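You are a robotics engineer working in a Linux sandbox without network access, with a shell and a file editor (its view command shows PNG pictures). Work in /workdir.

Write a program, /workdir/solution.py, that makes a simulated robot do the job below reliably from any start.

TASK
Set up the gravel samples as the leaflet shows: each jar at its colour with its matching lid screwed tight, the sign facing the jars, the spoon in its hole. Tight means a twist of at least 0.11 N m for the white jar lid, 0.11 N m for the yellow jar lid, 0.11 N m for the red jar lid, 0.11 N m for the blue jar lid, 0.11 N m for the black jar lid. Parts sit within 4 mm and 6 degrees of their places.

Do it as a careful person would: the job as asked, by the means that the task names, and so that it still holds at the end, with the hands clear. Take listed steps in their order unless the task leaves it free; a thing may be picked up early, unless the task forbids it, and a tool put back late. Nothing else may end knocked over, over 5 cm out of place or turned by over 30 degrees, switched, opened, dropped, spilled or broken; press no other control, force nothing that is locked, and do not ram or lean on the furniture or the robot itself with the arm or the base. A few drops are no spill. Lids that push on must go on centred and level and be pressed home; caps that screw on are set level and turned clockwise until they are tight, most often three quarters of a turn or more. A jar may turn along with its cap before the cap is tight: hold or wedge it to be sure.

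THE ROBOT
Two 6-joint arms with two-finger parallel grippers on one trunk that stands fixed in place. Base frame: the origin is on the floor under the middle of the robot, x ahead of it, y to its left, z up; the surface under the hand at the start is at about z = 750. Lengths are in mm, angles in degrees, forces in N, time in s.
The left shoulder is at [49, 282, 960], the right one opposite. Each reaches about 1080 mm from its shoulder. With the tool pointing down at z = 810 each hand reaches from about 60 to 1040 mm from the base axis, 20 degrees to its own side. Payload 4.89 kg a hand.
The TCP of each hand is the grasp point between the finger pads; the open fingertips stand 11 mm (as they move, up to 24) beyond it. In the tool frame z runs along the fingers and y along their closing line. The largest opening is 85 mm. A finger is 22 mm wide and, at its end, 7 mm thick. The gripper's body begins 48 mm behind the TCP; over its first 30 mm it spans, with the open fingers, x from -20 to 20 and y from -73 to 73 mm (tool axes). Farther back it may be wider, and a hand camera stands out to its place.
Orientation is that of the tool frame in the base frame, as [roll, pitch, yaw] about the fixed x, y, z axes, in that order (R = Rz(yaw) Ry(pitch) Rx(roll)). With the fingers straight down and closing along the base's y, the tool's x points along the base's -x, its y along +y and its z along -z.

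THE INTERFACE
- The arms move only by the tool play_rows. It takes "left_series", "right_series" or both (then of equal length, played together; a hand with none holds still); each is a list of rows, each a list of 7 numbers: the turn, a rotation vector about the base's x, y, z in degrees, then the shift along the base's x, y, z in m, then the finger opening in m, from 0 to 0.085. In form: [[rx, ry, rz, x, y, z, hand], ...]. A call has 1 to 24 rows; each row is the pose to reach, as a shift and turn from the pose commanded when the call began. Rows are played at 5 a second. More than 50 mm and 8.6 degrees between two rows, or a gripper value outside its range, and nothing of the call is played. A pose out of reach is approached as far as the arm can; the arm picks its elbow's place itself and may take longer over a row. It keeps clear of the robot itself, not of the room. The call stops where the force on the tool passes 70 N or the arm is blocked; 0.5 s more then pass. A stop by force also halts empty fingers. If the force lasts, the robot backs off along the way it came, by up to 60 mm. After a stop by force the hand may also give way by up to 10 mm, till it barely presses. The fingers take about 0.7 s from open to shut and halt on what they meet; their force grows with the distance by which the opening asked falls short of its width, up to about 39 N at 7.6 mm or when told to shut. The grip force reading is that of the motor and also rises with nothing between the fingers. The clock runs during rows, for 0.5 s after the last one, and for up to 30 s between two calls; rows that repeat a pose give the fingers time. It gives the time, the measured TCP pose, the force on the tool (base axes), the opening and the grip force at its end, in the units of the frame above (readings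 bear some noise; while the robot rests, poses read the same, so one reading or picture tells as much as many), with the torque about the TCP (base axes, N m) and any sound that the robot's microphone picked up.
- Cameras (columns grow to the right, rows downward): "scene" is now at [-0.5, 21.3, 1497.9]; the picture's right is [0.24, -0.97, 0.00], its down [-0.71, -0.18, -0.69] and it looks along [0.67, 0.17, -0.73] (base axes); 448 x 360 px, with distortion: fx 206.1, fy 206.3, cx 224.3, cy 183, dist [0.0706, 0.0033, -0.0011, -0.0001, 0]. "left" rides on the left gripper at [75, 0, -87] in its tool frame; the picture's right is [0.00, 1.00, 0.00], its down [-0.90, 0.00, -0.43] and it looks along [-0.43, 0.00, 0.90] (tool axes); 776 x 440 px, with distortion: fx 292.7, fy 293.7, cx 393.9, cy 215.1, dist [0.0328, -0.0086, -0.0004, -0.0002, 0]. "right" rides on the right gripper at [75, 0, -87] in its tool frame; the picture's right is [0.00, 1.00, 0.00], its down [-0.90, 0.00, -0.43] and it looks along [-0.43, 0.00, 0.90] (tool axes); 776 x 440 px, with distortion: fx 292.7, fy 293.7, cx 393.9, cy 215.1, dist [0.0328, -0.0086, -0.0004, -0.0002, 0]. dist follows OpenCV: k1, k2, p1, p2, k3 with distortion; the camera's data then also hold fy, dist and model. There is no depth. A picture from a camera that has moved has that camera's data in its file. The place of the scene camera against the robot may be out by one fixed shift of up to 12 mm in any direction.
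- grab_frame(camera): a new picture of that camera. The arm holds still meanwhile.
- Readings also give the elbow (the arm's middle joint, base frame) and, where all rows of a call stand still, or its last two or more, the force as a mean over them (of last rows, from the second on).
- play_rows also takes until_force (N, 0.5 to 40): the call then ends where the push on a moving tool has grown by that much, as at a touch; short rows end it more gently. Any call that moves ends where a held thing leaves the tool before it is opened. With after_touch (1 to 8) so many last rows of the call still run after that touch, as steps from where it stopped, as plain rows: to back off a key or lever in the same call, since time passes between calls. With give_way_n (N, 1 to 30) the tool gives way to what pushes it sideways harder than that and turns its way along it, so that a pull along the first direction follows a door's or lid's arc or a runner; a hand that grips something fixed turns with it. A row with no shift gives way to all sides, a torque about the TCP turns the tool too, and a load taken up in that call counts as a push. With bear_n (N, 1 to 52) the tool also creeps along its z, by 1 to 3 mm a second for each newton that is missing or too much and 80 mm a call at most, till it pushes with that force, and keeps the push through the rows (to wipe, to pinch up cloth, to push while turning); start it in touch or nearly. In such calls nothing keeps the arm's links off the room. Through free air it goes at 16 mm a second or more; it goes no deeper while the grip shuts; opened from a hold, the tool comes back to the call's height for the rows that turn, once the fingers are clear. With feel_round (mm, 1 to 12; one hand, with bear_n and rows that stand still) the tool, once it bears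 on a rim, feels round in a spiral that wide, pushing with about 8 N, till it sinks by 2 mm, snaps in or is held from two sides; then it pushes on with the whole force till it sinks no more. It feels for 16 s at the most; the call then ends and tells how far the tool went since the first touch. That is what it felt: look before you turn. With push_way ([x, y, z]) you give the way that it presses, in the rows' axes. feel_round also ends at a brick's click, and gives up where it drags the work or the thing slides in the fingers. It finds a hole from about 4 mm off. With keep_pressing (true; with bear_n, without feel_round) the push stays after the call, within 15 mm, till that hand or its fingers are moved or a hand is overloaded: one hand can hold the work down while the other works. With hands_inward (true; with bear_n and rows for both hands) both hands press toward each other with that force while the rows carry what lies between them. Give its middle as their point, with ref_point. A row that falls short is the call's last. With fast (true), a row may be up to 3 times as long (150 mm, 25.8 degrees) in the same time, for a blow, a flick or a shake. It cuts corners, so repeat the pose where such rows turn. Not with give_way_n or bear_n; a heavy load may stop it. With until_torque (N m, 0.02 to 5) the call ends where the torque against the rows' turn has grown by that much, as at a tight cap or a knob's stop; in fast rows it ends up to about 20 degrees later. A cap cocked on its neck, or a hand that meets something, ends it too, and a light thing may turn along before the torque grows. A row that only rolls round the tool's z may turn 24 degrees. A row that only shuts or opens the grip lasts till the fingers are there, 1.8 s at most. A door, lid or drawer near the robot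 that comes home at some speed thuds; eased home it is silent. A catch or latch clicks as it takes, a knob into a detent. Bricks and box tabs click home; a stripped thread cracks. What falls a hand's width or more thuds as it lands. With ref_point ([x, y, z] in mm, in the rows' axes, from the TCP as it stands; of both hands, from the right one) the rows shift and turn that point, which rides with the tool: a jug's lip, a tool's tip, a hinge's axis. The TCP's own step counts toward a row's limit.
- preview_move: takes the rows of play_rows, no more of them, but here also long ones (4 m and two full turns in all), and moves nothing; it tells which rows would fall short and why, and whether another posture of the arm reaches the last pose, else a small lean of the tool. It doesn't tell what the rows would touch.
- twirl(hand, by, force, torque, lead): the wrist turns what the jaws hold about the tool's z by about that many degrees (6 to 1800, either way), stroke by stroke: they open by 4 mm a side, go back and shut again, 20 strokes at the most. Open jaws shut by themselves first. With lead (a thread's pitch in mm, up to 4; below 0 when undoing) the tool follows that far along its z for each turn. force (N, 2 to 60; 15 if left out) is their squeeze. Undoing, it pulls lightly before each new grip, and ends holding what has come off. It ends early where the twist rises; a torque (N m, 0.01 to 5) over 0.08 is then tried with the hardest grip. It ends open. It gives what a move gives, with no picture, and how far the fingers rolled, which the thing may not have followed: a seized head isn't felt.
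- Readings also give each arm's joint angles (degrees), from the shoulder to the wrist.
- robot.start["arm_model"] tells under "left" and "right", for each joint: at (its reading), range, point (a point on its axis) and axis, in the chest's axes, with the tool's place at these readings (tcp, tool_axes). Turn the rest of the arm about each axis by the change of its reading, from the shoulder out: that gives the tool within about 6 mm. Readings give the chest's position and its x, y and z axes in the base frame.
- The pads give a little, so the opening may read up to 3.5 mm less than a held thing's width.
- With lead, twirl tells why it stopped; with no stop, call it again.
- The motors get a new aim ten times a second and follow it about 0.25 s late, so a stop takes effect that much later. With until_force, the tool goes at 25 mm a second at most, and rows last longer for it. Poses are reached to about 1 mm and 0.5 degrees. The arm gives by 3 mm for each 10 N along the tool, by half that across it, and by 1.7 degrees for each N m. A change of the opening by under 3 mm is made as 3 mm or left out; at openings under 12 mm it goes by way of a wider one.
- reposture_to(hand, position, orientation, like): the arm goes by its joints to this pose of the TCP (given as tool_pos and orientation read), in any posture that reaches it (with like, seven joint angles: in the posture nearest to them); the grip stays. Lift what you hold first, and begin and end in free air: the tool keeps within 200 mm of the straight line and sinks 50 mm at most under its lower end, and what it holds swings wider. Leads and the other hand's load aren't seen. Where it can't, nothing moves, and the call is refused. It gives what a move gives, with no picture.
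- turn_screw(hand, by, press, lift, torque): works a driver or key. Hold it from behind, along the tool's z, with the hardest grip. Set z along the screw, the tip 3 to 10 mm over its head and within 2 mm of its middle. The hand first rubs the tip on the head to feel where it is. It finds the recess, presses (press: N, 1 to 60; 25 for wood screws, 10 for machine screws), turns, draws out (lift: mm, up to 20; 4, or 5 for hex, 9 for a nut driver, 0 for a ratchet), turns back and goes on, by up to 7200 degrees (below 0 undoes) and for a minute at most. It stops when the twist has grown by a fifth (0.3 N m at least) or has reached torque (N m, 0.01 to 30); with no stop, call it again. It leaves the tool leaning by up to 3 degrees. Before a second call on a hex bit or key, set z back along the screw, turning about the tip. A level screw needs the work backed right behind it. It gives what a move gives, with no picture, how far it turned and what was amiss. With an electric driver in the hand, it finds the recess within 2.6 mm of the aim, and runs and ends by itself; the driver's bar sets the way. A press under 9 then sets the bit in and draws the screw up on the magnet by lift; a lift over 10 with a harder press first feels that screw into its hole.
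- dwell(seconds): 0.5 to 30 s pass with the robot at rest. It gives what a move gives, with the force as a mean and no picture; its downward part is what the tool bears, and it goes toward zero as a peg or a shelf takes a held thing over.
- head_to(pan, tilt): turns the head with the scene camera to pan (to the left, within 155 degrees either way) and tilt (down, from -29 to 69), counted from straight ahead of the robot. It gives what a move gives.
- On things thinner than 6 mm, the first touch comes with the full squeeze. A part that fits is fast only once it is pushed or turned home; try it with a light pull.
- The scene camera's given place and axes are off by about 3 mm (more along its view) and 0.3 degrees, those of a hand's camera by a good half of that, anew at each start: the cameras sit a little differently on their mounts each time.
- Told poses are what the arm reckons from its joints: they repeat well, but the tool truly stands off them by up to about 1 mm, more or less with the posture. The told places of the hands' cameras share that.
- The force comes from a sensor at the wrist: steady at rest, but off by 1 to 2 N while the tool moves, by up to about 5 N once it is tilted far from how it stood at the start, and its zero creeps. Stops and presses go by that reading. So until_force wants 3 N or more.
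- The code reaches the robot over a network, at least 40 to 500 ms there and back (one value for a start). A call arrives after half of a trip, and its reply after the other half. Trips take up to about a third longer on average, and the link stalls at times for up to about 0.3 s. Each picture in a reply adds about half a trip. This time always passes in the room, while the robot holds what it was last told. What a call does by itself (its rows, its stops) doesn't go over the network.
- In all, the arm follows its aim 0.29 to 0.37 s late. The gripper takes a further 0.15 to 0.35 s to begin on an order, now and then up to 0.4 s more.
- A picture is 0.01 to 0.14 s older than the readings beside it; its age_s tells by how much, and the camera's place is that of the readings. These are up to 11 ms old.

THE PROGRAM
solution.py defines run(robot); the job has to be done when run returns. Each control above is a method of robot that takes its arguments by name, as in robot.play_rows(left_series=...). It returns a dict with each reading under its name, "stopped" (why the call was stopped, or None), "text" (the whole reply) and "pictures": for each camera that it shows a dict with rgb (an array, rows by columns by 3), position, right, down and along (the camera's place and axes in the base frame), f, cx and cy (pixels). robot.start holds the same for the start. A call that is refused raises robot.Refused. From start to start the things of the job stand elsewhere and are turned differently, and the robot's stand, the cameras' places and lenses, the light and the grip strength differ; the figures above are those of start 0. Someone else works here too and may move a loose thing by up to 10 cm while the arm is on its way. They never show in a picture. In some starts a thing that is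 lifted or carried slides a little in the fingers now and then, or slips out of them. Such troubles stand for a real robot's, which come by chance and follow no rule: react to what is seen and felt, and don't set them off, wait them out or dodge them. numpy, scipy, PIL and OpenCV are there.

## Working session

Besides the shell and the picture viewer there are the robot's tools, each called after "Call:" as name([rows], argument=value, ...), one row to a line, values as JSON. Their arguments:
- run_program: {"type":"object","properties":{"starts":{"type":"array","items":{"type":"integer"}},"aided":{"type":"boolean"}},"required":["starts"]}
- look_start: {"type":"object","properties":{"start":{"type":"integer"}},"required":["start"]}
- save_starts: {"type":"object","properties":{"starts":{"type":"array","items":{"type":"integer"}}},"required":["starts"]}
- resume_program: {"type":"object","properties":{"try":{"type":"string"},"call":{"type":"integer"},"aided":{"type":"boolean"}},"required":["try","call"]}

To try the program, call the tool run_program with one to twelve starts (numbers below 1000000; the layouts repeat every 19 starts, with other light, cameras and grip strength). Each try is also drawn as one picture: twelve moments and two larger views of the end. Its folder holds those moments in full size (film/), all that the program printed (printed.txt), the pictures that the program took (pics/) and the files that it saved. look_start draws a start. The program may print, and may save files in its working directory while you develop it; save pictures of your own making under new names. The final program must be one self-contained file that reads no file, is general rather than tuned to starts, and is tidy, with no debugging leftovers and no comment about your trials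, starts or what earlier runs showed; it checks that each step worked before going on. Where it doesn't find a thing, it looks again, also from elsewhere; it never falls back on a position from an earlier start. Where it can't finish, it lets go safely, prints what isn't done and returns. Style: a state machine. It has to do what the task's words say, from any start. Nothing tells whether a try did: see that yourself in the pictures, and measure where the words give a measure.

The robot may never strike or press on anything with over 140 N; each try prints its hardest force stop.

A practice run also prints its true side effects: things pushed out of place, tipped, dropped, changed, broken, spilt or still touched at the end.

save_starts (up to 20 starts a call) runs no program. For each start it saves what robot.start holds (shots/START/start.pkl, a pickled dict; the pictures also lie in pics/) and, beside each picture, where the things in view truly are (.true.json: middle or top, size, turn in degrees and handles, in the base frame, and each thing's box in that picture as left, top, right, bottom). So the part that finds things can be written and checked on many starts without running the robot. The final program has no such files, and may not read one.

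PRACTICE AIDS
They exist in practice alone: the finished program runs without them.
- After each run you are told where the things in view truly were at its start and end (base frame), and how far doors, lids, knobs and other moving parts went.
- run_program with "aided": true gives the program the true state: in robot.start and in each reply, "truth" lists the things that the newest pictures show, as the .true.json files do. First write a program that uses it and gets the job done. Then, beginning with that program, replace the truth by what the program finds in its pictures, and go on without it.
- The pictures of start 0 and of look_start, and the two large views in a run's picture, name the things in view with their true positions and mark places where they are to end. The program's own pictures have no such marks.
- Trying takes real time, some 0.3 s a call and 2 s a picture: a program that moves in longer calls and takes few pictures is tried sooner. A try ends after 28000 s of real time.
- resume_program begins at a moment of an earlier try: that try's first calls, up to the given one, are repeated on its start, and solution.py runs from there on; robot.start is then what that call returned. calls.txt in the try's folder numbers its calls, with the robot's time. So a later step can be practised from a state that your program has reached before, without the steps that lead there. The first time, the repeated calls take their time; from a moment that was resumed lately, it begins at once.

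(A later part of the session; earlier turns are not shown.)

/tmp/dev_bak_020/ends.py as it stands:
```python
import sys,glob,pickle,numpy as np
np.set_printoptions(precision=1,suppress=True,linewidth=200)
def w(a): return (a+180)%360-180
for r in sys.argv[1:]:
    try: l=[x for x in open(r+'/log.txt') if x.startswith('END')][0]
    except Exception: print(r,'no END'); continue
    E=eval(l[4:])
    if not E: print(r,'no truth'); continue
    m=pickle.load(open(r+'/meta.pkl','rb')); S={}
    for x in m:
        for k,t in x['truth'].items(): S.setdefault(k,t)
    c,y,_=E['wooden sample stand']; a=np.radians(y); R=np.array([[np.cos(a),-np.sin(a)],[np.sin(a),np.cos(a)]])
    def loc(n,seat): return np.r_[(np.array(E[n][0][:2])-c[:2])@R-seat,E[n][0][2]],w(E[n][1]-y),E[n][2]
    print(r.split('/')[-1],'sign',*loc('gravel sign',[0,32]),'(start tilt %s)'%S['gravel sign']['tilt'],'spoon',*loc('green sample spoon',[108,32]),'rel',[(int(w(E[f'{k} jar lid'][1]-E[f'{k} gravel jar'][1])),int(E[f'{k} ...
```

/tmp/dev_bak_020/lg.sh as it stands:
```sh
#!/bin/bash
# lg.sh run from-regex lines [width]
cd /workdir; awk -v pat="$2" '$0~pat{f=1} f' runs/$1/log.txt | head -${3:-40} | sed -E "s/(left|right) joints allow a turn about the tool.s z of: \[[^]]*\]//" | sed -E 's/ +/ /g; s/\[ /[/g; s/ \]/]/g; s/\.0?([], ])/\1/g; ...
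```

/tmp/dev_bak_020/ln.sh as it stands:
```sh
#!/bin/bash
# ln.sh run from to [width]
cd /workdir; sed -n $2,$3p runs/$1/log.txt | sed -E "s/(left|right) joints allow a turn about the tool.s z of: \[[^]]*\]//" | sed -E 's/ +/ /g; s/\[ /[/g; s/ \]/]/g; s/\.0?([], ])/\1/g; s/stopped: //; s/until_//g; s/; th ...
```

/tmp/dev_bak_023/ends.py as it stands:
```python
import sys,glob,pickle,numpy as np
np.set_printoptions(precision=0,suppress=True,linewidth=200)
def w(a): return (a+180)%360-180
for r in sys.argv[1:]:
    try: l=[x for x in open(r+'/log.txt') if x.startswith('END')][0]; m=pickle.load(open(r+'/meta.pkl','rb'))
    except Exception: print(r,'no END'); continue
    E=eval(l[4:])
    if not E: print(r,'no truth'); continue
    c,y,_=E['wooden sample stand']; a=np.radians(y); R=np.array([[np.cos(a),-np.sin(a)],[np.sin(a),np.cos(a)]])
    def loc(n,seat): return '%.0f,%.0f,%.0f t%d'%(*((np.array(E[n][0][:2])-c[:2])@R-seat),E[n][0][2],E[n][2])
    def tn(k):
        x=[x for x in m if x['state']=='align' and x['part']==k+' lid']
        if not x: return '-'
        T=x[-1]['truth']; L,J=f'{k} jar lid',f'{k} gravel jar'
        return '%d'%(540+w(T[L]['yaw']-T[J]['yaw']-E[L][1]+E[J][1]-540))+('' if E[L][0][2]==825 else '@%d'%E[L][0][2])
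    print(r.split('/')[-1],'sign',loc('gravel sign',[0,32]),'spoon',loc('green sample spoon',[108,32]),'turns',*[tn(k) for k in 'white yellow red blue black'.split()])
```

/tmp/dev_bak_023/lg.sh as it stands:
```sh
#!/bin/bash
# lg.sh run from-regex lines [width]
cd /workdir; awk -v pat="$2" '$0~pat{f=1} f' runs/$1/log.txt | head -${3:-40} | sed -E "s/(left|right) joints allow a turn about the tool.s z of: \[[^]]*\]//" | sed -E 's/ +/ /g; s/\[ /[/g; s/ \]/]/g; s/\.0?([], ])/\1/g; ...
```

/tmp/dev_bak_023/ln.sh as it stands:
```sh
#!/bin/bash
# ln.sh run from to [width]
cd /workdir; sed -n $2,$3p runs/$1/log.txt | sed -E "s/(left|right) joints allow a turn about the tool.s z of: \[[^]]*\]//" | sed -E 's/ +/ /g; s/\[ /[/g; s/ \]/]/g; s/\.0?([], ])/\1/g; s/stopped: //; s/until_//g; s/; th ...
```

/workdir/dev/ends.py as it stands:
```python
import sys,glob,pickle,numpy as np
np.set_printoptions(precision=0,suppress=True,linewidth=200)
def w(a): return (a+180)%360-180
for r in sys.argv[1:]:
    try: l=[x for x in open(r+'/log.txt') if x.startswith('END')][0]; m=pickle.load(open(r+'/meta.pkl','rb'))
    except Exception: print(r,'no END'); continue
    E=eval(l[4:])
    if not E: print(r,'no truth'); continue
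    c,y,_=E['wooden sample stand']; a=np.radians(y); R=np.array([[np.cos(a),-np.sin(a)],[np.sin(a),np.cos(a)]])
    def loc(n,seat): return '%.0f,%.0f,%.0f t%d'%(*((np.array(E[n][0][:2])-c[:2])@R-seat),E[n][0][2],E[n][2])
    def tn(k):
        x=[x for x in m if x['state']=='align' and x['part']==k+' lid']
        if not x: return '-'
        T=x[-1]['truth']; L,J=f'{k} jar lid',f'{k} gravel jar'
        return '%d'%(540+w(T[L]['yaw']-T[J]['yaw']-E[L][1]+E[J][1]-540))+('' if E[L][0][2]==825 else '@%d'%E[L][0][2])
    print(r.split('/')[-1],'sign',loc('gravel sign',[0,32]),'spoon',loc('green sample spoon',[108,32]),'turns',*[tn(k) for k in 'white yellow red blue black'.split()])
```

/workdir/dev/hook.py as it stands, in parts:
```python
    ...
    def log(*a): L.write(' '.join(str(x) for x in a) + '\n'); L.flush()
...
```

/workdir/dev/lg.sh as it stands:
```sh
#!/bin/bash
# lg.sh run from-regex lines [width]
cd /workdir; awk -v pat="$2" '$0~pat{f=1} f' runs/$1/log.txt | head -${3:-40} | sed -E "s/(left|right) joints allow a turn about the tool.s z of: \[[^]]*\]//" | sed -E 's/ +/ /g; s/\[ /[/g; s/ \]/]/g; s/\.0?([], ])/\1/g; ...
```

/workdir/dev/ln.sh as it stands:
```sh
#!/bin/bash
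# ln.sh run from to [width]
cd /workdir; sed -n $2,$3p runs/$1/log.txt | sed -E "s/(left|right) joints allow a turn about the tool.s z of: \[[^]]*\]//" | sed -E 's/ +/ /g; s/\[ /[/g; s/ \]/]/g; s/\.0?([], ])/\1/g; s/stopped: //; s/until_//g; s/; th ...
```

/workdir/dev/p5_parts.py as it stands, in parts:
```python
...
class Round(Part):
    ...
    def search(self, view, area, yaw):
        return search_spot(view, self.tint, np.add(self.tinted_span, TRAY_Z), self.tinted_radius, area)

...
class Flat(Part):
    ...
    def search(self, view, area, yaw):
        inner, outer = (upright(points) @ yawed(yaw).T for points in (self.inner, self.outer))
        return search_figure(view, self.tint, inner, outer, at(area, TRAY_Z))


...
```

Call:
run_program(starts=[38,39,40,41,42,43,44,45,46,47,48,49], aided=true)

```text
start 38: the program ran to its end; ended at 746 s after 365 calls; force stops 0; side effects: none; picture: runs/028_start38/film.png
truly, at the start (base frame, mm): wooden sample stand middle [695.0, 45.0, 764.0], turned -4.0 degrees; white gravel jar middle [728.0, 270.0, 789.0], turned -85.0 degrees; yellow gravel jar middle [592.0, 394.0, 789.0], turned -85.0 degrees; red gravel jar middle [660.0, 332.0, 789.0], turned -85.0 degrees; blue gravel jar middle [605.0, 258.0, 789.0], turned -85.0 degrees; black gravel jar middle [715.0, 405.0, 789.0], turned -85.0 degrees; gravel sign middle [751.0, -150.0, 816.0], turned -90.0 degrees; green sample spoon middle [745.0, -252.0, 806.0], turned -90.0 degrees; white jar lid middle [602.0, -170.0, 761.0], turned -90.0 degrees; yellow jar lid middle [602.0, -238.0, 761.0], turned -90.0 degrees; red jar lid middle [670.0, -205.0, 761.0], turned -90.0 degrees; blue jar lid middle [670.0, -130.0, 761.0],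 turned -90.0 degrees; black jar lid middle [602.0, -102.0, 761.0], turned -90.0 degrees; jar tray middle [660.0, 332.0, 756.0], turned -85.0 degrees; lid tray middle [670.0, -170.0, 760.0], turned -90.0 degrees; on/off key middle [853.0, -287.0, 777.0], slid to -0.0 (shut 0.0, open 2.0)
truly, at the end (base frame, mm): wooden sample stand middle [666.0, 82.0, 764.0], turned -87.0 degrees; white gravel jar middle [656.0, 179.0, 793.0], turned -91.0 degrees; yellow gravel jar middle [658.0, 131.0, 793.0], turned -92.0 degrees; red gravel jar middle [661.0, 83.0, 793.0], turned -91.0 degrees; blue gravel jar middle [663.0, 35.0, 793.0], turned -91.0 degrees; black gravel jar middle [665.0, -13.0, 793.0], turned -92.0 degrees; gravel sign middle [700.0, 85.0, 820.0], turned -87.0 degrees; green sample spoon middle [703.0, -25.0, 810.0], turned -88.0 degrees; white jar lid middle [656.0, 179.0, 825.0], turned -172.0 degrees; yellow jar lid middle [658.0, 131.0, 825.0], turned -173.0 degrees; red jar lid middle [661.0, 83.0, 825.0], turned -172.0 degrees; blue jar lid middle [663.0, 35.0, 825.0], turned -172.0 degrees; black jar lid middle [665.0, -13.0, 825.0], turned 168.0 degrees; jar tray middle [660.0, 332.0, 756.0], turned -85.0 degrees; lid tray middle [671.0, -170.0, 760.0], turned -90.0 degrees; tare key middle [844.0, -315.0, 777.0], slid to -0.0 (shut 0.0, open 2.0)
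truly, parts that move: on/off key slides from 0 (shut) to 2 (open) mm: -0 at the start, -0 to -0 on the way, -0 at the end; tare key slides from 0 (shut) to 2 (open) mm: -0 at the start, -0 to -0 on the way, -0 at the end
All parts are in place.
t 745.9 calls 365 cpu 68

start 39: the program ran to its end; ended at 762 s after 361 calls; force stops 0; side effects: none; picture: runs/028_start39/film.png
truly, at the start (base frame, mm): wooden sample stand middle [849.0, -47.0, 764.0], turned 94.0 degrees; white gravel jar middle [878.0, 159.0, 789.0], turned -89.0 degrees; yellow gravel jar middle [752.0, 293.0, 789.0], turned -89.0 degrees; red gravel jar middle [815.0, 226.0, 789.0], turned -89.0 degrees; blue gravel jar middle [754.0, 157.0, 789.0], turned -89.0 degrees; black gravel jar middle [876.0, 295.0, 789.0], turned -89.0 degrees; gravel sign middle [888.0, -302.0, 816.0], turned -93.0 degrees; green sample spoon middle [875.0, -404.0, 806.0], turned -93.0 degrees; white jar lid middle [737.0, -313.0, 761.0], turned -93.0 degrees; yellow jar lid middle [733.0, -381.0, 761.0], turned -93.0 degrees; red jar lid middle [803.0, -352.0, 761.0], turned -93.0 degrees; blue jar lid middle [808.0, -278.0, 761.0], turned -93.0 degrees; black jar lid middle [741.0, -246.0, 761.0], turned -93.0 degrees; lid tray middle [805.0, -318.0, 760.0], turned -93.0 degrees; jar tray middle [815.0, 226.0, 756.0], turned -89.0 degrees
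truly, at the end (base frame, mm): wooden sample stand middle [724.0, -55.0, 764.0], turned -90.0 degrees; white gravel jar middle [719.0, 42.0, 793.0], turned -95.0 degrees; yellow gravel jar middle [719.0, -6.0, 793.0], turned -95.0 degrees; red gravel jar middle [719.0, -54.0, 793.0], turned -105.0 degrees; blue gravel jar middle [719.0, -102.0, 793.0], turned -105.0 degrees; black gravel jar middle [719.0, -150.0, 793.0], turned -105.0 degrees; gravel sign middle [754.0, -54.0, 821.0], turned -90.0 degrees; green sample spoon middle [756.0, -163.0, 810.0], turned -90.0 degrees; white jar lid middle [719.0, 42.0, 825.0], turned -175.0 degrees; yellow jar lid middle [719.0, -6.0, 825.0], turned -176.0 degrees; red jar lid middle [719.0, -54.0, 825.0], turned 174.0 degrees; blue jar lid middle [719.0, -102.0, 825.0], turned 175.0 degrees; black jar lid middle [719.0, -150.0, 825.0], turned 155.0 degrees; lid tray middle [805.0, -318.0, 760.0], turned -93.0 degrees; jar tray middle [815.0, 226.0, 756.0], turned -89.0 degrees
truly, parts that move: on/off key slides from 0 (shut) to 2 (open) mm: -0 at the start, -0 to -0 on the way, -0 at the end; tare key slides from 0 (shut) to 2 (open) mm: -0 at the start, -0 to -0 on the way, -0 at the end; tape roll turns from 0 (shut) to 360 (open) degrees: 0 at the start, 0 to 0 on the way, 0 at the end
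All parts are in place.
t 762.0 calls 361 cpu 59

start 40: the program ran to its end; ended at 931 s after 389 calls; force stops 0; side effects: none; picture: runs/028_start40/film.png
truly, at the start (base frame, mm): wooden sample stand middle [781.0, -3.0, 764.0], turned 180.0 degrees; white gravel jar middle [839.0, 151.0, 789.0], turned -94.0 degrees; yellow gravel jar middle [723.0, 295.0, 789.0], turned -94.0 degrees; red gravel jar middle [781.0, 223.0, 789.0], turned -94.0 degrees; blue gravel jar middle [715.0, 159.0, 789.0], turned -94.0 degrees; black gravel jar middle [847.0, 287.0, 789.0], turned -94.0 degrees; gravel sign middle [833.0, -278.0, 816.0], turned -89.0 degrees; green sample spoon middle [829.0, -380.0, 806.0], turned -89.0 degrees; white jar lid middle [684.0, -301.0, 761.0], turned -89.0 degrees; yellow jar lid middle [685.0, -369.0, 761.0], turned -89.0 degrees; red jar lid middle [753.0, -334.0, 761.0], turned -89.0 degrees; blue jar lid middle [751.0, -259.0, 761.0], turned -89.0 degrees; black jar lid middle [683.0, -233.0, 761.0], turned -89.0 degrees; lid tray middle [752.0, -299.0, 760.0], turned -89.0 degrees; jar tray middle [781.0, 223.0, 756.0], turned -94.0 degrees
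truly, at the end (base frame, mm): wooden sample stand middle [675.0, -48.0, 764.0], turned -90.0 degrees; white gravel jar middle [670.0, 50.0, 793.0], turned -85.0 degrees; yellow gravel jar middle [670.0, 2.0, 793.0], turned -97.0 degrees; red gravel jar middle [669.0, -47.0, 793.0], turned -101.0 degrees; blue gravel jar middle [670.0, -95.0, 793.0], turned -86.0 degrees; black gravel jar middle [670.0, -143.0, 793.0], turned -97.0 degrees; gravel sign middle [707.0, -46.0, 820.0], turned -90.0 degrees; green sample spoon middle [707.0, -156.0, 810.0], turned -90.0 degrees; white jar lid middle [670.0, 50.0, 825.0], turned -176.0 degrees; yellow jar lid middle [670.0, 2.0, 825.0], turned -178.0 degrees; red jar lid middle [669.0, -47.0, 825.0], turned 178.0 degrees; blue jar lid middle [670.0, -95.0, 825.0], turned -174.0 degrees; black jar lid middle [670.0, -143.0, 825.0], turned 162.0 degrees; lid tray middle [752.0, -299.0, 760.0], turned -89.0 degrees; jar tray middle [781.0, 223.0, 756.0], turned -94.0 degrees
truly, parts that move: tare key slides from 0 (shut) to 2 (open) mm: -0 at the start, -0 to -0 on the way, -0 at the end; on/off key slides from 0 (shut) to 2 (open) mm: -0 at the start, -0 to -0 on the way, -0 at the end; tape roll turns from 0 (shut) to 360 (open) degrees: 0 at the start, 0 to 0 on the way, 0 at the end
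carry (blue jar): the left hand was stopped: stopped in row 4 (left hand): the held thing left the tool; the commanded pose is now the measured one
All parts are in place.
t 930.4 calls 389 cpu 70

start 41: the program ran to its end; ended at 731 s after 352 calls; force stops 0; side effects: none; picture: runs/028_start41/film.png
truly, at the start (base frame, mm): wooden sample stand middle [895.0, -13.0, 764.0], turned 111.0 degrees; white gravel jar middle [882.0, 202.0, 789.0], turned -90.0 degrees; yellow gravel jar middle [758.0, 338.0, 789.0], turned -90.0 degrees; red gravel jar middle [820.0, 270.0, 789.0], turned -90.0 degrees; blue gravel jar middle [758.0, 202.0, 789.0], turned -90.0 degrees; black gravel jar middle [882.0, 338.0, 789.0], turned -90.0 degrees; gravel sign middle [889.0, -260.0, 816.0], turned -93.0 degrees; green sample spoon middle [877.0, -362.0, 806.0], turned -93.0 degrees; white jar lid middle [738.0, -273.0, 761.0], turned -93.0 degrees; yellow jar lid middle [735.0, -340.0, 761.0], turned -93.0 degrees; red jar lid middle [805.0, -311.0, 761.0], turned -93.0 degrees; blue jar lid middle [808.0, -236.0, 761.0], turned -93.0 degrees; black jar lid middle [742.0, -205.0, 761.0], turned -93.0 degrees; lid tray middle [806.0, -276.0, 760.0], turned -93.0 degrees; tare key middle [994.0, -415.0, 777.0], slid to -0.0 (shut 0.0, open 2.0); on/off key middle [1003.0, -387.0, 777.0], slid to -0.0 (shut 0.0, open 2.0)
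truly, at the end (base frame, mm): wooden sample stand middle [720.0, -20.0, 764.0], turned -90.0 degrees; white gravel jar middle [714.0, 77.0, 793.0], turned -99.0 degrees; yellow gravel jar middle [712.0, 28.0, 793.0], turned -99.0 degrees; red gravel jar middle [714.0, -19.0, 793.0], turned -93.0 degrees; blue gravel jar middle [714.0, -67.0, 793.0], turned -98.0 degrees; black gravel jar middle [714.0, -115.0, 793.0], turned -93.0 degrees; gravel sign middle [752.0, -20.0, 820.0], turned -90.0 degrees; green sample spoon middle [752.0, -128.0, 810.0], turned -90.0 degrees; white jar lid middle [714.0, 77.0, 825.0], turned -179.0 degrees; yellow jar lid middle [712.0, 28.0, 825.0], turned 161.0 degrees; red jar lid middle [714.0, -19.0, 825.0], turned -173.0 degrees; blue jar lid middle [714.0, -67.0, 825.0], turned -178.0 degrees; black jar lid middle [714.0, -115.0, 825.0], turned 165.0 degrees; lid tray middle [807.0, -276.0, 760.0], turned -93.0 degrees; jar tray middle [820.0, 270.0, 756.0], turned -90.0 degrees
truly, parts that move: tare key slides from 0 (shut) to 2 (open) mm: -0 at the start, -0 to -0 on the way, -0 at the end; on/off key slides from 0 (shut) to 2 (open) mm: -0 at the start, -0 to -0 on the way, -0 at the end; tape roll turns from 0 (shut) to 360 (open) degrees: 0 at the start, 0 to 0 on the way, 0 at the end
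All parts are in place.
t 730.6 calls 352 cpu 53

start 42: the program ran to its end; ended at 742 s after 344 calls; force stops 0; side effects: none; picture: runs/028_start42/film.png
truly, at the start (base frame, mm): wooden sample stand middle [887.0, 109.0, 764.0], turned 120.0 degrees; white gravel jar middle [969.0, 341.0, 789.0], turned -95.0 degrees; yellow gravel jar middle [857.0, 487.0, 789.0], turned -95.0 degrees; red gravel jar middle [913.0, 414.0, 789.0], turned -95.0 degrees; blue gravel jar middle [845.0, 352.0, 789.0], turned -95.0 degrees; black gravel jar middle [981.0, 476.0, 789.0], turned -95.0 degrees; gravel sign middle [946.0, -135.0, 816.0], turned -89.0 degrees; green sample spoon middle [941.0, -238.0, 806.0], turned -89.0 degrees; white jar lid middle [797.0, -157.0, 761.0], turned -89.0 degrees; yellow jar lid middle [798.0, -225.0, 761.0], turned -89.0 degrees; red jar lid middle [866.0, -191.0, 761.0], turned -89.0 degrees; blue jar lid middle [865.0, -116.0, 761.0], turned -89.0 degrees; black jar lid middle [796.0, -89.0, 761.0], turned -89.0 degrees; lid tray middle [865.0, -156.0, 760.0], turned -89.0 degrees
truly, at the end (base frame, mm): wooden sample stand middle [769.0, 96.0, 764.0], turned -90.0 degrees; white gravel jar middle [763.0, 193.0, 793.0], turned -176.0 degrees; yellow gravel jar middle [762.0, 145.0, 793.0], turned -96.0 degrees; red gravel jar middle [763.0, 97.0, 793.0], turned -96.0 degrees; blue gravel jar middle [763.0, 49.0, 793.0], turned -96.0 degrees; black gravel jar middle [764.0, 1.0, 793.0], turned -158.0 degrees; gravel sign middle [803.0, 97.0, 821.0], turned -90.0 degrees; green sample spoon middle [801.0, -12.0, 810.0], turned -90.0 degrees; white jar lid middle [763.0, 193.0, 825.0], turned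 124.0 degrees; yellow jar lid middle [762.0, 145.0, 825.0], turned 164.0 degrees; red jar lid middle [763.0, 97.0, 825.0], turned -177.0 degrees; blue jar lid middle [763.0, 49.0, 825.0], turned -176.0 degrees; black jar lid middle [764.0, 1.0, 825.0], turned 160.0 degrees; jar tray middle [913.0, 414.0, 756.0], turned -95.0 degrees
truly, parts that move: tare key slides from 0 (shut) to 2 (open) mm: -0 at the start, -0 to -0 on the way, -0 at the end; on/off key slides from 0 (shut) to 2 (open) mm: -0 at the start, -0 to -0 on the way, -0 at the end; tape roll turns from 0 (shut) to 360 (open) degrees: 0 at the start, 0 to 0 on the way, 0 at the end
All parts are in place.
t 741.7 calls 344 cpu 47

start 43: the program ran to its end; ended at 724 s after 355 calls; force stops 0; side effects: none; picture: runs/028_start43/film.png
truly, at the start (base frame, mm): wooden sample stand middle [782.0, -16.0, 764.0], turned 153.0 degrees; white gravel jar middle [815.0, 192.0, 789.0], turned -90.0 degrees; yellow gravel jar middle [692.0, 328.0, 789.0], turned -90.0 degrees; red gravel jar middle [754.0, 260.0, 789.0], turned -90.0 degrees; blue gravel jar middle [691.0, 192.0, 789.0], turned -90.0 degrees; black gravel jar middle [816.0, 328.0, 789.0], turned -90.0 degrees; gravel sign middle [846.0, -267.0, 816.0], turned -90.0 degrees; green sample spoon middle [839.0, -369.0, 806.0], turned -90.0 degrees; white jar lid middle [696.0, -286.0, 761.0], turned -90.0 degrees; yellow jar lid middle [696.0, -354.0, 761.0], turned -90.0 degrees; red jar lid middle [764.0, -321.0, 761.0], turned -90.0 degrees; blue jar lid middle [764.0, -246.0, 761.0], turned -90.0 degrees; black jar lid middle [697.0, -218.0, 761.0], turned -90.0 degrees; jar tray middle [754.0, 260.0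, 756.0], turned -90.0 degrees; lid tray middle [764.0, -286.0, 760.0], turned -90.0 degrees
truly, at the end (base frame, mm): wooden sample stand middle [669.0, -33.0, 764.0], turned -90.0 degrees; white gravel jar middle [664.0, 64.0, 793.0], turned -94.0 degrees; yellow gravel jar middle [664.0, 16.0, 793.0], turned -95.0 degrees; red gravel jar middle [664.0, -32.0, 793.0], turned -94.0 degrees; blue gravel jar middle [664.0, -80.0, 793.0], turned -99.0 degrees; black gravel jar middle [664.0, -128.0, 793.0], turned -94.0 degrees; gravel sign middle [702.0, -33.0, 820.0], turned -90.0 degrees; green sample spoon middle [702.0, -141.0, 810.0], turned -90.0 degrees; white jar lid middle [664.0, 64.0, 825.0], turned -174.0 degrees; yellow jar lid middle [664.0, 16.0, 825.0], turned -175.0 degrees; red jar lid middle [664.0, -32.0, 825.0], turned -174.0 degrees; blue jar lid middle [664.0, -80.0, 825.0], turned -178.0 degrees; black jar lid middle [664.0, -128.0, 825.0], turned 166.0 degrees; lid tray middle [761.0, -287.0, 760.0], turned -90.0 degrees; jar tray middle [753.0, 260.0, 756.0], turned -90.0 degrees
truly, parts that move: on/off key slides from 0 (shut) to 2 (open) mm: -0 at the start, -0 to -0 on the way, -0 at the end; tare key slides from 0 (shut) to 2 (open) mm: -0 at the start, -0 to -0 on the way, -0 at the end; tape roll turns from 0 (shut) to 360 (open) degrees: 0 at the start, 0 to 0 on the way, 0 at the end
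All parts are in place.
t 724.2 calls 355 cpu 66

start 44: the program ran to its end; ended at 733 s after 336 calls; force stops 0; side effects: none; picture: runs/028_start44/film.png
truly, at the start (base frame, mm): wooden sample stand middle [800.0, -27.0, 764.0], turned -137.0 degrees; white gravel jar middle [838.0, 176.0, 789.0], turned -97.0 degrees; yellow gravel jar middle [731.0, 326.0, 789.0], turned -97.0 degrees; red gravel jar middle [784.0, 251.0, 789.0], turned -97.0 degrees; blue gravel jar middle [714.0, 191.0, 789.0], turned -97.0 degrees; black gravel jar middle [854.0, 311.0, 789.0], turned -97.0 degrees; gravel sign middle [851.0, -250.0, 816.0], turned -90.0 degrees; green sample spoon middle [845.0, -352.0, 806.0], turned -90.0 degrees; white jar lid middle [702.0, -270.0, 761.0], turned -90.0 degrees; yellow jar lid middle [702.0, -338.0, 761.0], turned -90.0 degrees; red jar lid middle [770.0, -305.0, 761.0], turned -90.0 degrees; blue jar lid middle [770.0, -230.0, 761.0], turned -90.0 degrees; black jar lid middle [702.0, -202.0, 761.0], turned -90.0 degrees; lid tray middle [770.0, -270.0, 760.0], turned -90.0 degrees; tare key middle [944.0, -415.0, 777.0], slid to -0.0 (shut 0.0, open 2.0); on/off key middle [953.0, -387.0, 777.0], slid to -0.0 (shut 0.0, open 2.0)
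truly, at the end (base frame, mm): wooden sample stand middle [802.0, -26.0, 764.0], turned -137.0 degrees; white gravel jar middle [868.0, 45.0, 793.0], turned -144.0 degrees; yellow gravel jar middle [833.0, 13.0, 793.0], turned -146.0 degrees; red gravel jar middle [797.0, -21.0, 793.0], turned -141.0 degrees; blue gravel jar middle [763.0, -53.0, 793.0], turned -163.0 degrees; black gravel jar middle [728.0, -86.0, 793.0], turned -140.0 degrees; gravel sign middle [823.0, -46.0, 820.0], turned -137.0 degrees; green sample spoon middle [745.0, -123.0, 810.0], turned -137.0 degrees; white jar lid middle [868.0, 45.0, 825.0], turned 96.0 degrees; yellow jar lid middle [833.0, 13.0, 825.0], turned 135.0 degrees; red jar lid middle [797.0, -21.0, 825.0], turned 139.0 degrees; blue jar lid middle [763.0, -53.0, 825.0], turned 137.0 degrees; black jar lid middle [728.0, -86.0, 825.0], turned 120.0 degrees; lid tray middle [769.0, -270.0, 760.0], turned -90.0 degrees; jar tray middle [784.0, 251.0, 756.0], turned -97.0 degrees
truly, parts that move: tare key slides from 0 (shut) to 2 (open) mm: -0 at the start, -0 to -0 on the way, -0 at the end; on/off key slides from 0 (shut) to 2 (open) mm: -0 at the start, -0 to -0 on the way, -0 at the end
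All parts are in place.
t 733.4 calls 336 cpu 54

start 45: the program ran to its end; ended at 787 s after 365 calls; force stops 0; side effects: none; picture: runs/028_start45/film.png
truly, at the start (base frame, mm): wooden sample stand middle [776.0, 114.0, 764.0], turned 29.0 degrees; white gravel jar middle [834.0, 319.0, 789.0], turned -101.0 degrees; yellow gravel jar middle [737.0, 476.0, 789.0], turned -101.0 degrees; red gravel jar middle [786.0, 398.0, 789.0], turned -101.0 degrees; blue gravel jar middle [712.0, 342.0, 789.0], turned -101.0 degrees; black gravel jar middle [859.0, 453.0, 789.0], turned -101.0 degrees; gravel sign middle [851.0, -100.0, 816.0], turned -90.0 degrees; green sample spoon middle [845.0, -202.0, 806.0], turned -90.0 degrees; white jar lid middle [702.0, -120.0, 761.0], turned -90.0 degrees; yellow jar lid middle [702.0, -188.0, 761.0], turned -90.0 degrees; red jar lid middle [770.0, -155.0, 761.0], turned -90.0 degrees; blue jar lid middle [770.0, -80.0, 761.0], turned -90.0 degrees; black jar lid middle [702.0, -52.0, 761.0], turned -90.0 degrees; jar tray middle [786.0, 398.0, 756.0], turned -101.0 degrees; lid tray middle [770.0, -120.0, 760.0], turned -90.0 degrees; gravel sample leaflet middle [1060.0, 255.0, 883.0], turned -90.0 degrees
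truly, at the end (base frame, mm): wooden sample stand middle [673.0, 134.0, 764.0], turned -90.0 degrees; white gravel jar middle [667.0, 231.0, 793.0], turned -103.0 degrees; yellow gravel jar middle [668.0, 184.0, 793.0], turned -101.0 degrees; red gravel jar middle [667.0, 135.0, 793.0], turned -95.0 degrees; blue gravel jar middle [667.0, 87.0, 793.0], turned -108.0 degrees; black gravel jar middle [667.0, 39.0, 793.0], turned -124.0 degrees; gravel sign middle [707.0, 135.0, 821.0], turned -90.0 degrees; green sample spoon middle [704.0, 26.0, 810.0], turned -91.0 degrees; white jar lid middle [667.0, 231.0, 825.0], turned 177.0 degrees; yellow jar lid middle [668.0, 184.0, 825.0], turned 178.0 degrees; red jar lid middle [667.0, 135.0, 825.0], turned -177.0 degrees; blue jar lid middle [667.0, 87.0, 825.0], turned 172.0 degrees; black jar lid middle [667.0, 39.0, 825.0], turned 156.0 degrees; jar tray middle [786.0, 398.0, 756.0], turned -101.0 degrees
truly, parts that move: on/off key slides from 0 (shut) to 2 (open) mm: -0 at the start, -0 to -0 on the way, -0 at the end; tare key slides from 0 (shut) to 2 (open) mm: -0 at the start, -0 to -0 on the way, -0 at the end; right near flap turns from 90 (shut) to 0 (open) degrees: 0.1 at the start, 0.1 to 0.1 on the way, 0.1 at the end
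All parts are in place.
t 787.2 calls 365 cpu 62

start 46: the program ran to its end; ended at 736 s after 368 calls; force stops 0; side effects: none; picture: runs/028_start46/film.png
truly, at the start (base frame, mm): wooden sample stand middle [788.0, 151.0, 764.0], turned -68.0 degrees; white gravel jar middle [832.0, 350.0, 789.0], turned -88.0 degrees; yellow gravel jar middle [704.0, 483.0, 789.0], turned -88.0 degrees; red gravel jar middle [768.0, 417.0, 789.0], turned -88.0 degrees; blue gravel jar middle [708.0, 347.0, 789.0], turned -88.0 degrees; black gravel jar middle [828.0, 486.0, 789.0], turned -88.0 degrees; gravel sign middle [844.0, -103.0, 816.0], turned -92.0 degrees; green sample spoon middle [834.0, -205.0, 806.0], turned -92.0 degrees; white jar lid middle [694.0, -117.0, 761.0], turned -92.0 degrees; yellow jar lid middle [691.0, -185.0, 761.0], turned -92.0 degrees; red jar lid middle [760.0, -155.0, 761.0], turned -92.0 degrees; blue jar lid middle [763.0, -80.0, 761.0], turned -92.0 degrees; black jar lid middle [696.0, -49.0, 761.0], turned -92.0 degrees; jar tray middle [768.0, 417.0, 756.0], turned -88.0 degrees; lid tray middle [762.0, -120.0, 760.0], turned -92.0 degrees
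truly, at the end (base frame, mm): wooden sample stand middle [669.0, 137.0, 764.0], turned -91.0 degrees; white gravel jar middle [665.0, 234.0, 793.0], turned -110.0 degrees; yellow gravel jar middle [664.0, 186.0, 793.0], turned -97.0 degrees; red gravel jar middle [664.0, 138.0, 793.0], turned -97.0 degrees; blue gravel jar middle [663.0, 90.0, 793.0], turned -91.0 degrees; black gravel jar middle [661.0, 42.0, 793.0], turned -101.0 degrees; gravel sign middle [701.0, 137.0, 820.0], turned -90.0 degrees; green sample spoon middle [700.0, 30.0, 810.0], turned -91.0 degrees; white jar lid middle [665.0, 234.0, 825.0], turned 150.0 degrees; yellow jar lid middle [664.0, 186.0, 825.0], turned 163.0 degrees; red jar lid middle [664.0, 138.0, 825.0], turned -176.0 degrees; blue jar lid middle [663.0, 90.0, 825.0], turned -177.0 degrees; black jar lid middle [661.0, 42.0, 825.0], turned -176.0 degrees; jar tray middle [768.0, 417.0, 756.0], turned -88.0 degrees
truly, parts that move: on/off key slides from 0 (shut) to 2 (open) mm: -0 at the start, -0 to -0 on the way, -0 at the end; tare key slides from 0 (shut) to 2 (open) mm: -0 at the start, -0 to -0 on the way, -0 at the end; tape roll turns from 0 (shut) to 360 (open) degrees: 0 at the start, 0 to 0 on the way, 0 at the end
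arrange (stand): the left hand was stopped: stopped in row 4 (left hand): the held thing left the tool; the commanded pose is now the measured one
All parts are in place.
t 735.7 calls 368 cpu 66

start 47: the program ran to its end; ended at 831 s after 355 calls; force stops 0; side effects: none; picture: runs/028_start47/film.png
truly, at the start (base frame, mm): wooden sample stand middle [874.0, 100.0, 764.0], turned -133.0 degrees; white gravel jar middle [929.0, 305.0, 789.0], turned -85.0 degrees; yellow gravel jar middle [794.0, 430.0, 789.0], turned -85.0 degrees; red gravel jar middle [861.0, 368.0, 789.0], turned -85.0 degrees; blue gravel jar middle [805.0, 295.0, 789.0], turned -85.0 degrees; black gravel jar middle [917.0, 441.0, 789.0], turned -85.0 degrees; gravel sign middle [901.0, -150.0, 816.0], turned -90.0 degrees; green sample spoon middle [895.0, -252.0, 806.0], turned -90.0 degrees; white jar lid middle [752.0, -170.0, 761.0], turned -90.0 degrees; yellow jar lid middle [752.0, -238.0, 761.0], turned -90.0 degrees; red jar lid middle [820.0, -205.0, 761.0], turned -90.0 degrees; blue jar lid middle [820.0, -130.0, 761.0], turned -90.0 degrees; black jar lid middle [752.0, -102.0, 761.0], turned -90.0 degrees; jar tray middle [861.0, 368.0, 756.0], turned -85.0 degrees; lid tray middle [820.0, -170.0, 760.0], turned -90.0 degrees; tare key middle [994.0, -315.0, 777.0], slid to -0.0 (shut 0.0, open 2.0)
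truly, at the end (base frame, mm): wooden sample stand middle [722.0, 80.0, 764.0], turned -90.0 degrees; white gravel jar middle [716.0, 176.0, 793.0], turned -92.0 degrees; yellow gravel jar middle [715.0, 129.0, 793.0], turned -94.0 degrees; red gravel jar middle [717.0, 80.0, 793.0], turned -96.0 degrees; blue gravel jar middle [717.0, 33.0, 793.0], turned -100.0 degrees; black gravel jar middle [715.0, -15.0, 793.0], turned -99.0 degrees; gravel sign middle [754.0, 80.0, 820.0], turned -90.0 degrees; green sample spoon middle [755.0, -28.0, 810.0], turned -90.0 degrees; white jar lid middle [716.0, 176.0, 825.0], turned -173.0 degrees; yellow jar lid middle [715.0, 129.0, 825.0], turned -175.0 degrees; red jar lid middle [717.0, 80.0, 825.0], turned -177.0 degrees; blue jar lid middle [717.0, 33.0, 825.0], turned -180.0 degrees; black jar lid middle [715.0, -15.0, 825.0], turned 159.0 degrees; jar tray middle [861.0, 368.0, 756.0], turned -85.0 degrees
truly, parts that move: tare key slides from 0 (shut) to 2 (open) mm: -0 at the start, -0 to -0 on the way, -0 at the end; on/off key slides from 0 (shut) to 2 (open) mm: -0 at the start, -0 to -0 on the way, -0 at the end; tape roll turns from 0 (shut) to 360 (open) degrees: 0 at the start, 0 to 0 on the way, 0 at the end; box near wall turns from 0 (shut) to 90 (open) degrees: -0 at the start, -0 to -0 on the way, -0 at the end
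All parts are in place.
t 830.7 calls 355 cpu 65

start 48: the program ran to its end; ended at 756 s after 338 calls; force stops 0; side effects: none; picture: runs/028_start48/film.png
truly, at the start (base frame, mm): wooden sample stand middle [833.0, 39.0, 764.0], turned 159.0 degrees; white gravel jar middle [928.0, 244.0, 789.0], turned -92.0 degrees; yellow gravel jar middle [808.0, 384.0, 789.0], turned -92.0 degrees; red gravel jar middle [868.0, 314.0, 789.0], turned -92.0 degrees; blue gravel jar middle [804.0, 248.0, 789.0], turned -92.0 degrees; black gravel jar middle [932.0, 380.0, 789.0], turned -92.0 degrees; gravel sign middle [895.0, -204.0, 816.0], turned -93.0 degrees; green sample spoon middle [884.0, -305.0, 806.0], turned -93.0 degrees; white jar lid middle [745.0, -216.0, 761.0], turned -93.0 degrees; yellow jar lid middle [742.0, -284.0, 761.0], turned -93.0 degrees; red jar lid middle [811.0, -255.0, 761.0], turned -93.0 degrees; blue jar lid middle [815.0, -180.0, 761.0], turned -93.0 degrees; black jar lid middle [749.0, -148.0, 761.0], turned -93.0 degrees; jar tray middle [868.0, 314.0, 756.0], turned -92.0 degrees; lid tray middle [813.0, -220.0, 760.0], turned -93.0 degrees
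truly, at the end (base frame, mm): wooden sample stand middle [720.0, 43.0, 764.0], turned -90.0 degrees; white gravel jar middle [714.0, 140.0, 793.0], turned -95.0 degrees; yellow gravel jar middle [714.0, 92.0, 793.0], turned -96.0 degrees; red gravel jar middle [714.0, 44.0, 793.0], turned -96.0 degrees; blue gravel jar middle [715.0, -4.0, 793.0], turned -95.0 degrees; black gravel jar middle [715.0, -52.0, 793.0], turned -97.0 degrees; gravel sign middle [752.0, 43.0, 820.0], turned -90.0 degrees; green sample spoon middle [753.0, -65.0, 810.0], turned -90.0 degrees; white jar lid middle [714.0, 140.0, 825.0], turned -175.0 degrees; yellow jar lid middle [714.0, 92.0, 825.0], turned -176.0 degrees; red jar lid middle [714.0, 44.0, 825.0], turned -175.0 degrees; blue jar lid middle [715.0, -4.0, 825.0], turned -176.0 degrees; black jar lid middle [715.0, -52.0, 825.0], turned 163.0 degrees; lid tray middle [813.0, -220.0, 760.0], turned -93.0 degrees; jar tray middle [868.0, 314.0, 756.0], turned -92.0 degrees
truly, parts that move: on/off key slides from 0 (shut) to 2 (open) mm: -0 at the start, -0 to -0 on the way, -0 at the end; tare key slides from 0 (shut) to 2 (open) mm: -0 at the start, -0 to -0 on the way, -0 at the end; tape roll turns from 0 (shut) to 360 (open) degrees: 0 at the start, 0 to 0 on the way, 0 at the end
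All parts are in place.
t 755.4 calls 338 cpu 62

start 49: the program ran to its end; ended at 789 s after 346 calls; force stops 0; side effects: none; picture: runs/028_start49/film.png
truly, at the start (base frame, mm): wooden sample stand middle [849.0, 40.0, 764.0], turned -2.0 degrees; white gravel jar middle [902.0, 233.0, 789.0], turned -83.0 degrees; yellow gravel jar middle [763.0, 353.0, 789.0], turned -83.0 degrees; red gravel jar middle [832.0, 293.0, 789.0], turned -83.0 degrees; blue gravel jar middle [779.0, 218.0, 789.0], turned -83.0 degrees; black gravel jar middle [886.0, 368.0, 789.0], turned -83.0 degrees; gravel sign middle [889.0, -158.0, 816.0], turned -91.0 degrees; green sample spoon middle [880.0, -260.0, 806.0], turned -91.0 degrees; white jar lid middle [739.0, -175.0, 761.0], turned -91.0 degrees; yellow jar lid middle [738.0, -243.0, 761.0], turned -91.0 degrees; red jar lid middle [806.0, -211.0, 761.0], turned -91.0 degrees; blue jar lid middle [808.0, -136.0, 761.0], turned -91.0 degrees; black jar lid middle [740.0, -107.0, 761.0], turned -91.0 degrees; lid tray middle [807.0, -176.0, 760.0], turned -91.0 degrees
truly, at the end (base frame, mm): wooden sample stand middle [792.0, 54.0, 764.0], turned -141.0 degrees; white gravel jar middle [864.0, 118.0, 793.0], turned -144.0 degrees; yellow gravel jar middle [827.0, 89.0, 793.0], turned -145.0 degrees; red gravel jar middle [789.0, 60.0, 793.0], turned -147.0 degrees; blue gravel jar middle [752.0, 29.0, 793.0], turned -146.0 degrees; black gravel jar middle [714.0, 0.0, 793.0], turned -140.0 degrees; gravel sign middle [814.0, 27.0, 821.0], turned -141.0 degrees; green sample spoon middle [728.0, -39.0, 810.0], turned -141.0 degrees; white jar lid middle [864.0, 118.0, 825.0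], turned 95.0 degrees; yellow jar lid middle [827.0, 89.0, 825.0], turned 113.0 degrees; red jar lid middle [789.0, 60.0, 825.0], turned 131.0 degrees; blue jar lid middle [752.0, 29.0, 825.0], turned 132.0 degrees; black jar lid middle [714.0, 0.0, 825.0], turned 110.0 degrees; jar tray middle [832.0, 293.0, 756.0], turned -83.0 degrees; lid tray middle [804.0, -176.0, 760.0], turned -91.0 degrees
truly, parts that move: on/off key slides from 0 (shut) to 2 (open) mm: -0 at the start, -0 to -0 on the way, -0 at the end; tare key slides from 0 (shut) to 2 (open) mm: -0 at the start, -0 to -0 on the way, -0 at the end
All parts are in place.
t 788.5 calls 346 cpu 46
```

```bash
cd /workdir; cp -r dev /tmp/dev_bak_028; python3 dev/ends.py runs/028*; cat > dev/strokes.py <<'EOF'
import sys,re,numpy as np
for r in sys.argv[1:]:
    out=[];yaw=None;cur=None
    for l in open(r+'/log.txt'):
        if l.startswith('== screw'): out.append('|')
        m=re.search(r"> \[(.*?)\] \[(.*?)\] F \[(.*?)\] M \[(.*?)\] w ([-\d.]+)",l)
        if not m: continue
        p,o,F=[np.array(m[i].split(),float) for i in (1,2,3)]; M=eval(m[4])
        b=re.search(r"'bear_n': ([\d.]+)(}|, 'until_torque)",l)
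        if b and (b[2]=='}' or 'stopped' in l):
            out.append(('%.2f'%M[2] if b[2]=='}' else '%sN:%d°'%(b[1],(yaw-o[2]+20)%360-20))+('!!' if 'passed its limit' in l else '')+('CRACK' if 'crack' in l else ''))
        yaw=o[2]
    print(r[-7:],' '.join(out))
EOF
python3 dev/strokes.py runs/028*
```

```text
028_start38 sign -1,2,820 t3 spoon 1,-1,810 t0 turns 539 540 541 541 539
028_start39 sign -1,-2,821 t2 spoon 0,-0,810 t0 turns 540 540 541 539 539
028_start40 sign -2,0,820 t0 spoon 0,-0,810 t0 turns 541 539 539 539 540
028_start41 sign 0,0,820 t0 spoon 0,-0,810 t0 turns 540 539 539 539 541
028_start42 sign -1,2,821 t2 spoon 0,-0,810 t0 turns 539 539 539 539 541
028_start43 sign 0,1,820 t0 spoon 0,1,810 t0 turns 540 539 539 540 540
028_start44 sign -2,-3,820 t3 spoon -0,0,810 t0 turns 540 540 539 540 539
028_start45 sign -1,2,821 t2 spoon 0,-1,810 t0 turns 540 539 540 539 539
028_start46 sign -1,-0,820 t0 spoon -2,1,810 t0 turns 540 539 539 540 540
028_start47 sign 0,0,820 t0 spoon 0,1,810 t0 turns 541 540 540 540 541
028_start48 sign 0,0,820 t0 spoon 0,1,810 t0 turns 541 539 539 539 540
028_start49 sign -0,3,821 t2 spoon 0,-0,810 t0 turns 540 520 539 541 540
start38 | 0.20 | 0.24 | 0.27 | 0.28 | 0.20
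start39 | 0.24 | 0.22 | 0.10 30N:2° 0.22 | 0.13 30N:1° 0.23 | 0.22
start40 | 0.18 | 0.21 | 0.20 | 0.20 | 0.21
start41 | 0.22 | 0.16 | 0.23 | 0.20 | 0.18
start42 | 0.23 | 0.18 | 0.18 | 0.24 | 0.23
start43 | 0.24 | 0.23 | 0.23 | 0.22 | 0.23
start44 | 0.17 | 0.25 | 0.23 | 0.24 | 0.25
start45 | 0.16 | 0.14 30N:3° 0.20 | 0.18 | 0.19 | 0.20
start46 | 0.23 | 0.19 | 0.24 | 0.20 | 0.23
start47 | 0.23 | 0.21 | 0.15 | 0.24 | 0.26
start48 | 0.20 | 0.16 | 0.17 | 0.17 | 0.16
start49 | 0.22 | 0.22 | 0.22 | 0.20 | 0.19
```

```bash
cd /workdir && dev/lg.sh 028_start40 "== grasp blue jar" 22 170; echo; dev/ln.sh 022_start28 494 512 170; echo; dev/lg.sh 028_start49 "== align yellow lid" 10 130 | grep -E " r "
```

```text
== grasp blue jar call 74 t195.9
 75 t200.3 l 2r [-0.2 0 -0.2 -13.3 -8.5 0.1 62] > [745.9 167.9 857.8] [179.9 0.3 85.6] F [0.4 0.8 -0.1] M [-0.12, 0.07, 0.02] w 62.4 0 
 76 t203.2 l 9r [0.3 0.1 0.3 0.3 -0 -44.8 62] {force: 5} > [746.4 167.9 813] [-180 -0.2 86.1] F [0.2 0.2 -0.7] M [-0.02, 0.03, 0.03] w 62.4 0 
 77 look left
 FIT blue jar 1 met 0.34 [746.2 166.5 789] d [1.4 0.2 -0] [-0 -0 -0] err [-13.8 -11.5 0] tilt 0
 78 t206.2 l 3r [0 0 0 0 0 0 25] > [746.4 168.3 813.6] [-180 -0.2 86.1] F [0.9 -0.5 1.1] M [0.09, 0.03, 0.02] w 37.6 41.4 
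 79 t208 l 4r [0 0 0 0 0 25 25] > [746 168 837.9] [-180 -0.2 86.1] F [0.4 0.4 -2] M [-0.04, 0.07, -0.01] w 37.6 40.7 
== carry blue jar call 79 t208.0
 80 t209.7 l 18r [-0.2 0 4.2 -79.5 -265.4 67.7 25] > [746.8 167.9 920.1] [179.9 -0.2 86.1] F [0.4 0.7 -0.4] M [-0.08, 0.06, -0.02] w 25.2 0 stopped in row 4 (left hand): 
!! Trouble the left hand was stopped in row 4 (left hand): the held thing left the tool; the commanded pose is now the measured one
== recover blue jar call 80 t209.7
 81 t212.1 r 7r [-8.6 39.3 -23.3 43 -244.6 -5.9 85] > [539.4 -419.5 1003.4] [-179.9 0 179.8] F [-0.1 -1 0.5] M [0.13, -0.01, 0.01] w 85.2 0.1 
 82 t214 l 4r [0 0 0 0 0 1 25] > [746.7 168 920.9] [-180 -0.2 86.1] F [0.4 0.3 -0.7] M [-0.06, 0.04, -0.01] w 25.2 0 
== hunt blue jar call 82 t214.0
 83 t217.2 l 11r [-13.7 -8.9 73.4 -46.8 84.9 80.2 85] > [699.8 252.7 1001.6] [179.8 14.9 160.2] F [0.1 0.2 -0.7] M [-0.05, -0.01, 0.02] w 85.2 0.2 
 84 look left
 85 t221 l 10r [12.9 9.3 -69.8 80 -10.8 13.1 85] > [779.8 242 1014.4] [-179.9 0.1 89.9] F [-0.6 0 -0.3] M [0, -0.07, 0.01] w 85.2 0.1 
 86 look left
 FIT blue jar 37 met 0.54 [748.9 170.5 789] d [-4 1.5 -0] [-0 0 -0] err [-1.1 1.5 -0] tilt 0
 FIT red jar 37 met 0.49 [769.6 224.1 789] d [-1.6 -12.6 0] [-0 0 0] err [-11.4 1.1 0] tilt 0
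 FIT yellow jar 37 met 0.42 [732 308.9 789] d [-12.7 6.5 0] [-0 -0 0] err [9 13.9 0] tilt 0
 FIT white jar 37 met 0.70 [837.3 152.1 789] d [-2.8 -2.5 -0] [-0 -0 -0] err [-1.7 1.1 -0] tilt 0

 MOVED green sample spoon [895, -252, 806] -> [891, -252, 806] -90 -> -90 tilt 0
 MOVED lid tray [820, -170, 760] -> [817, -170, 760] -90 -> -90 tilt 0
 286 t621 r 3r [0 0 0 0 0 0 0] > [902.2 -151.8 868] [179.8 9.7 -90.8] F [0.8 0.7 3.2] M [-0.16, 0.11, 0.05] w 2.8 17.7 
 287 t622.6 r 4r [0 0 0 0 0 25 0] > [902.7 -151.6 892.6] [179.7 9.7 -90.9] F [0.4 -0.3 1.7] M [-0.01, 0.06, -0.01] w 2.8 18.4 
== carry sign call 287 t622.6
 288 t624.5 r 18r [0.3 -0.3 0.4 -150.2 231.1 67.4 0] > [902.1 -152.1 984.4] [179.8 10.1 -90.9] F [0 0.2 2] M [-0.12, 0, 0.02] w 0 18.5 row 5: the held thing left the tool
!! Trouble the right hand was row 5: the held thing left the tool
== recover sign call 288 t624.5
 289 t626.9 l 8r [4.3 39.8 11.9 -30.2 300.6 -6.4 85] > [539.5 419.6 1002.9] [-179.9 -0.3 179.9] F [-0.1 -0.7 0.3] M [0.09, -0.03, 0.02] w 85.2 0 
 290 t628.5 r 4r [0 0 0 0 0 1 0] > [902 -152.1 985.5] [179.8 10.2 -90.9] F [0.4 0.6 1.7] M [-0.13, 0.04, 0] w 0 18.1 
== hunt sign call 290 t628.5
 291 t632.5 r 16r [2.6 -5.2 -119.1 -156.7 21.8 15.6 85] > [744.8 -130.6 1001.1] [-180 15 150.1] F [-0.7 -1 0.8] M [0.18, -0.06, 0.06] w 85.2 0 
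 292 look right
 293 t635.5 r 10r [-1.4 15.9 69.5 60.2 -54 13.6 85] > [805 -184.5 1014.5] [180 0.1 -140.1] F [-0.4 0.3 1.3] M [-0.04, -0.05, 0.02] w 85.2 0.1 
 294 look right
 FIT sign 37 met 0.72 [906.4 -153.4 816.5] d [-0.6 0.9 -0] [0.2 0 -0.1] err [-1.6 -1.4 0.5] tilt 6
 FIT spoon 37 met 1.00 [891.8 -253.8 805.5] d [-0 0.8 -0] [-0.3 -0.1 0] err [0.8 -1.8 -0.5] tilt 0
== locate sign call 294 t635.5
 295 t639.1 r 10r [8.4 -38.5 -53.1 44.5 46.7 -93.5 85] > [849.6 -137.6 921.1] [179.9 37.9 164.7] F [-2.1 -1.2 2.5] M [0.18, 0.03, 0.12] w 85.2 0.1 

 181 t416.6 r 4r [-0.2 -0.2 19.7 -0.6 1 -4.9 30] {force: 5} > [823.7 88 865.6] [-179.9 4.7 -121.2] F [-0.6 -0.1 1.5] M [0.01, -0.0
 182 t419.8 r 12r [0 0 0 0 0 -23.5 30] {force: 4} > [824.1 87.8 847] [-179.9 4.7 -121.3] F [-0.6 -0.3 2.2] M [0, -0.05, 0] w 40.9 
```

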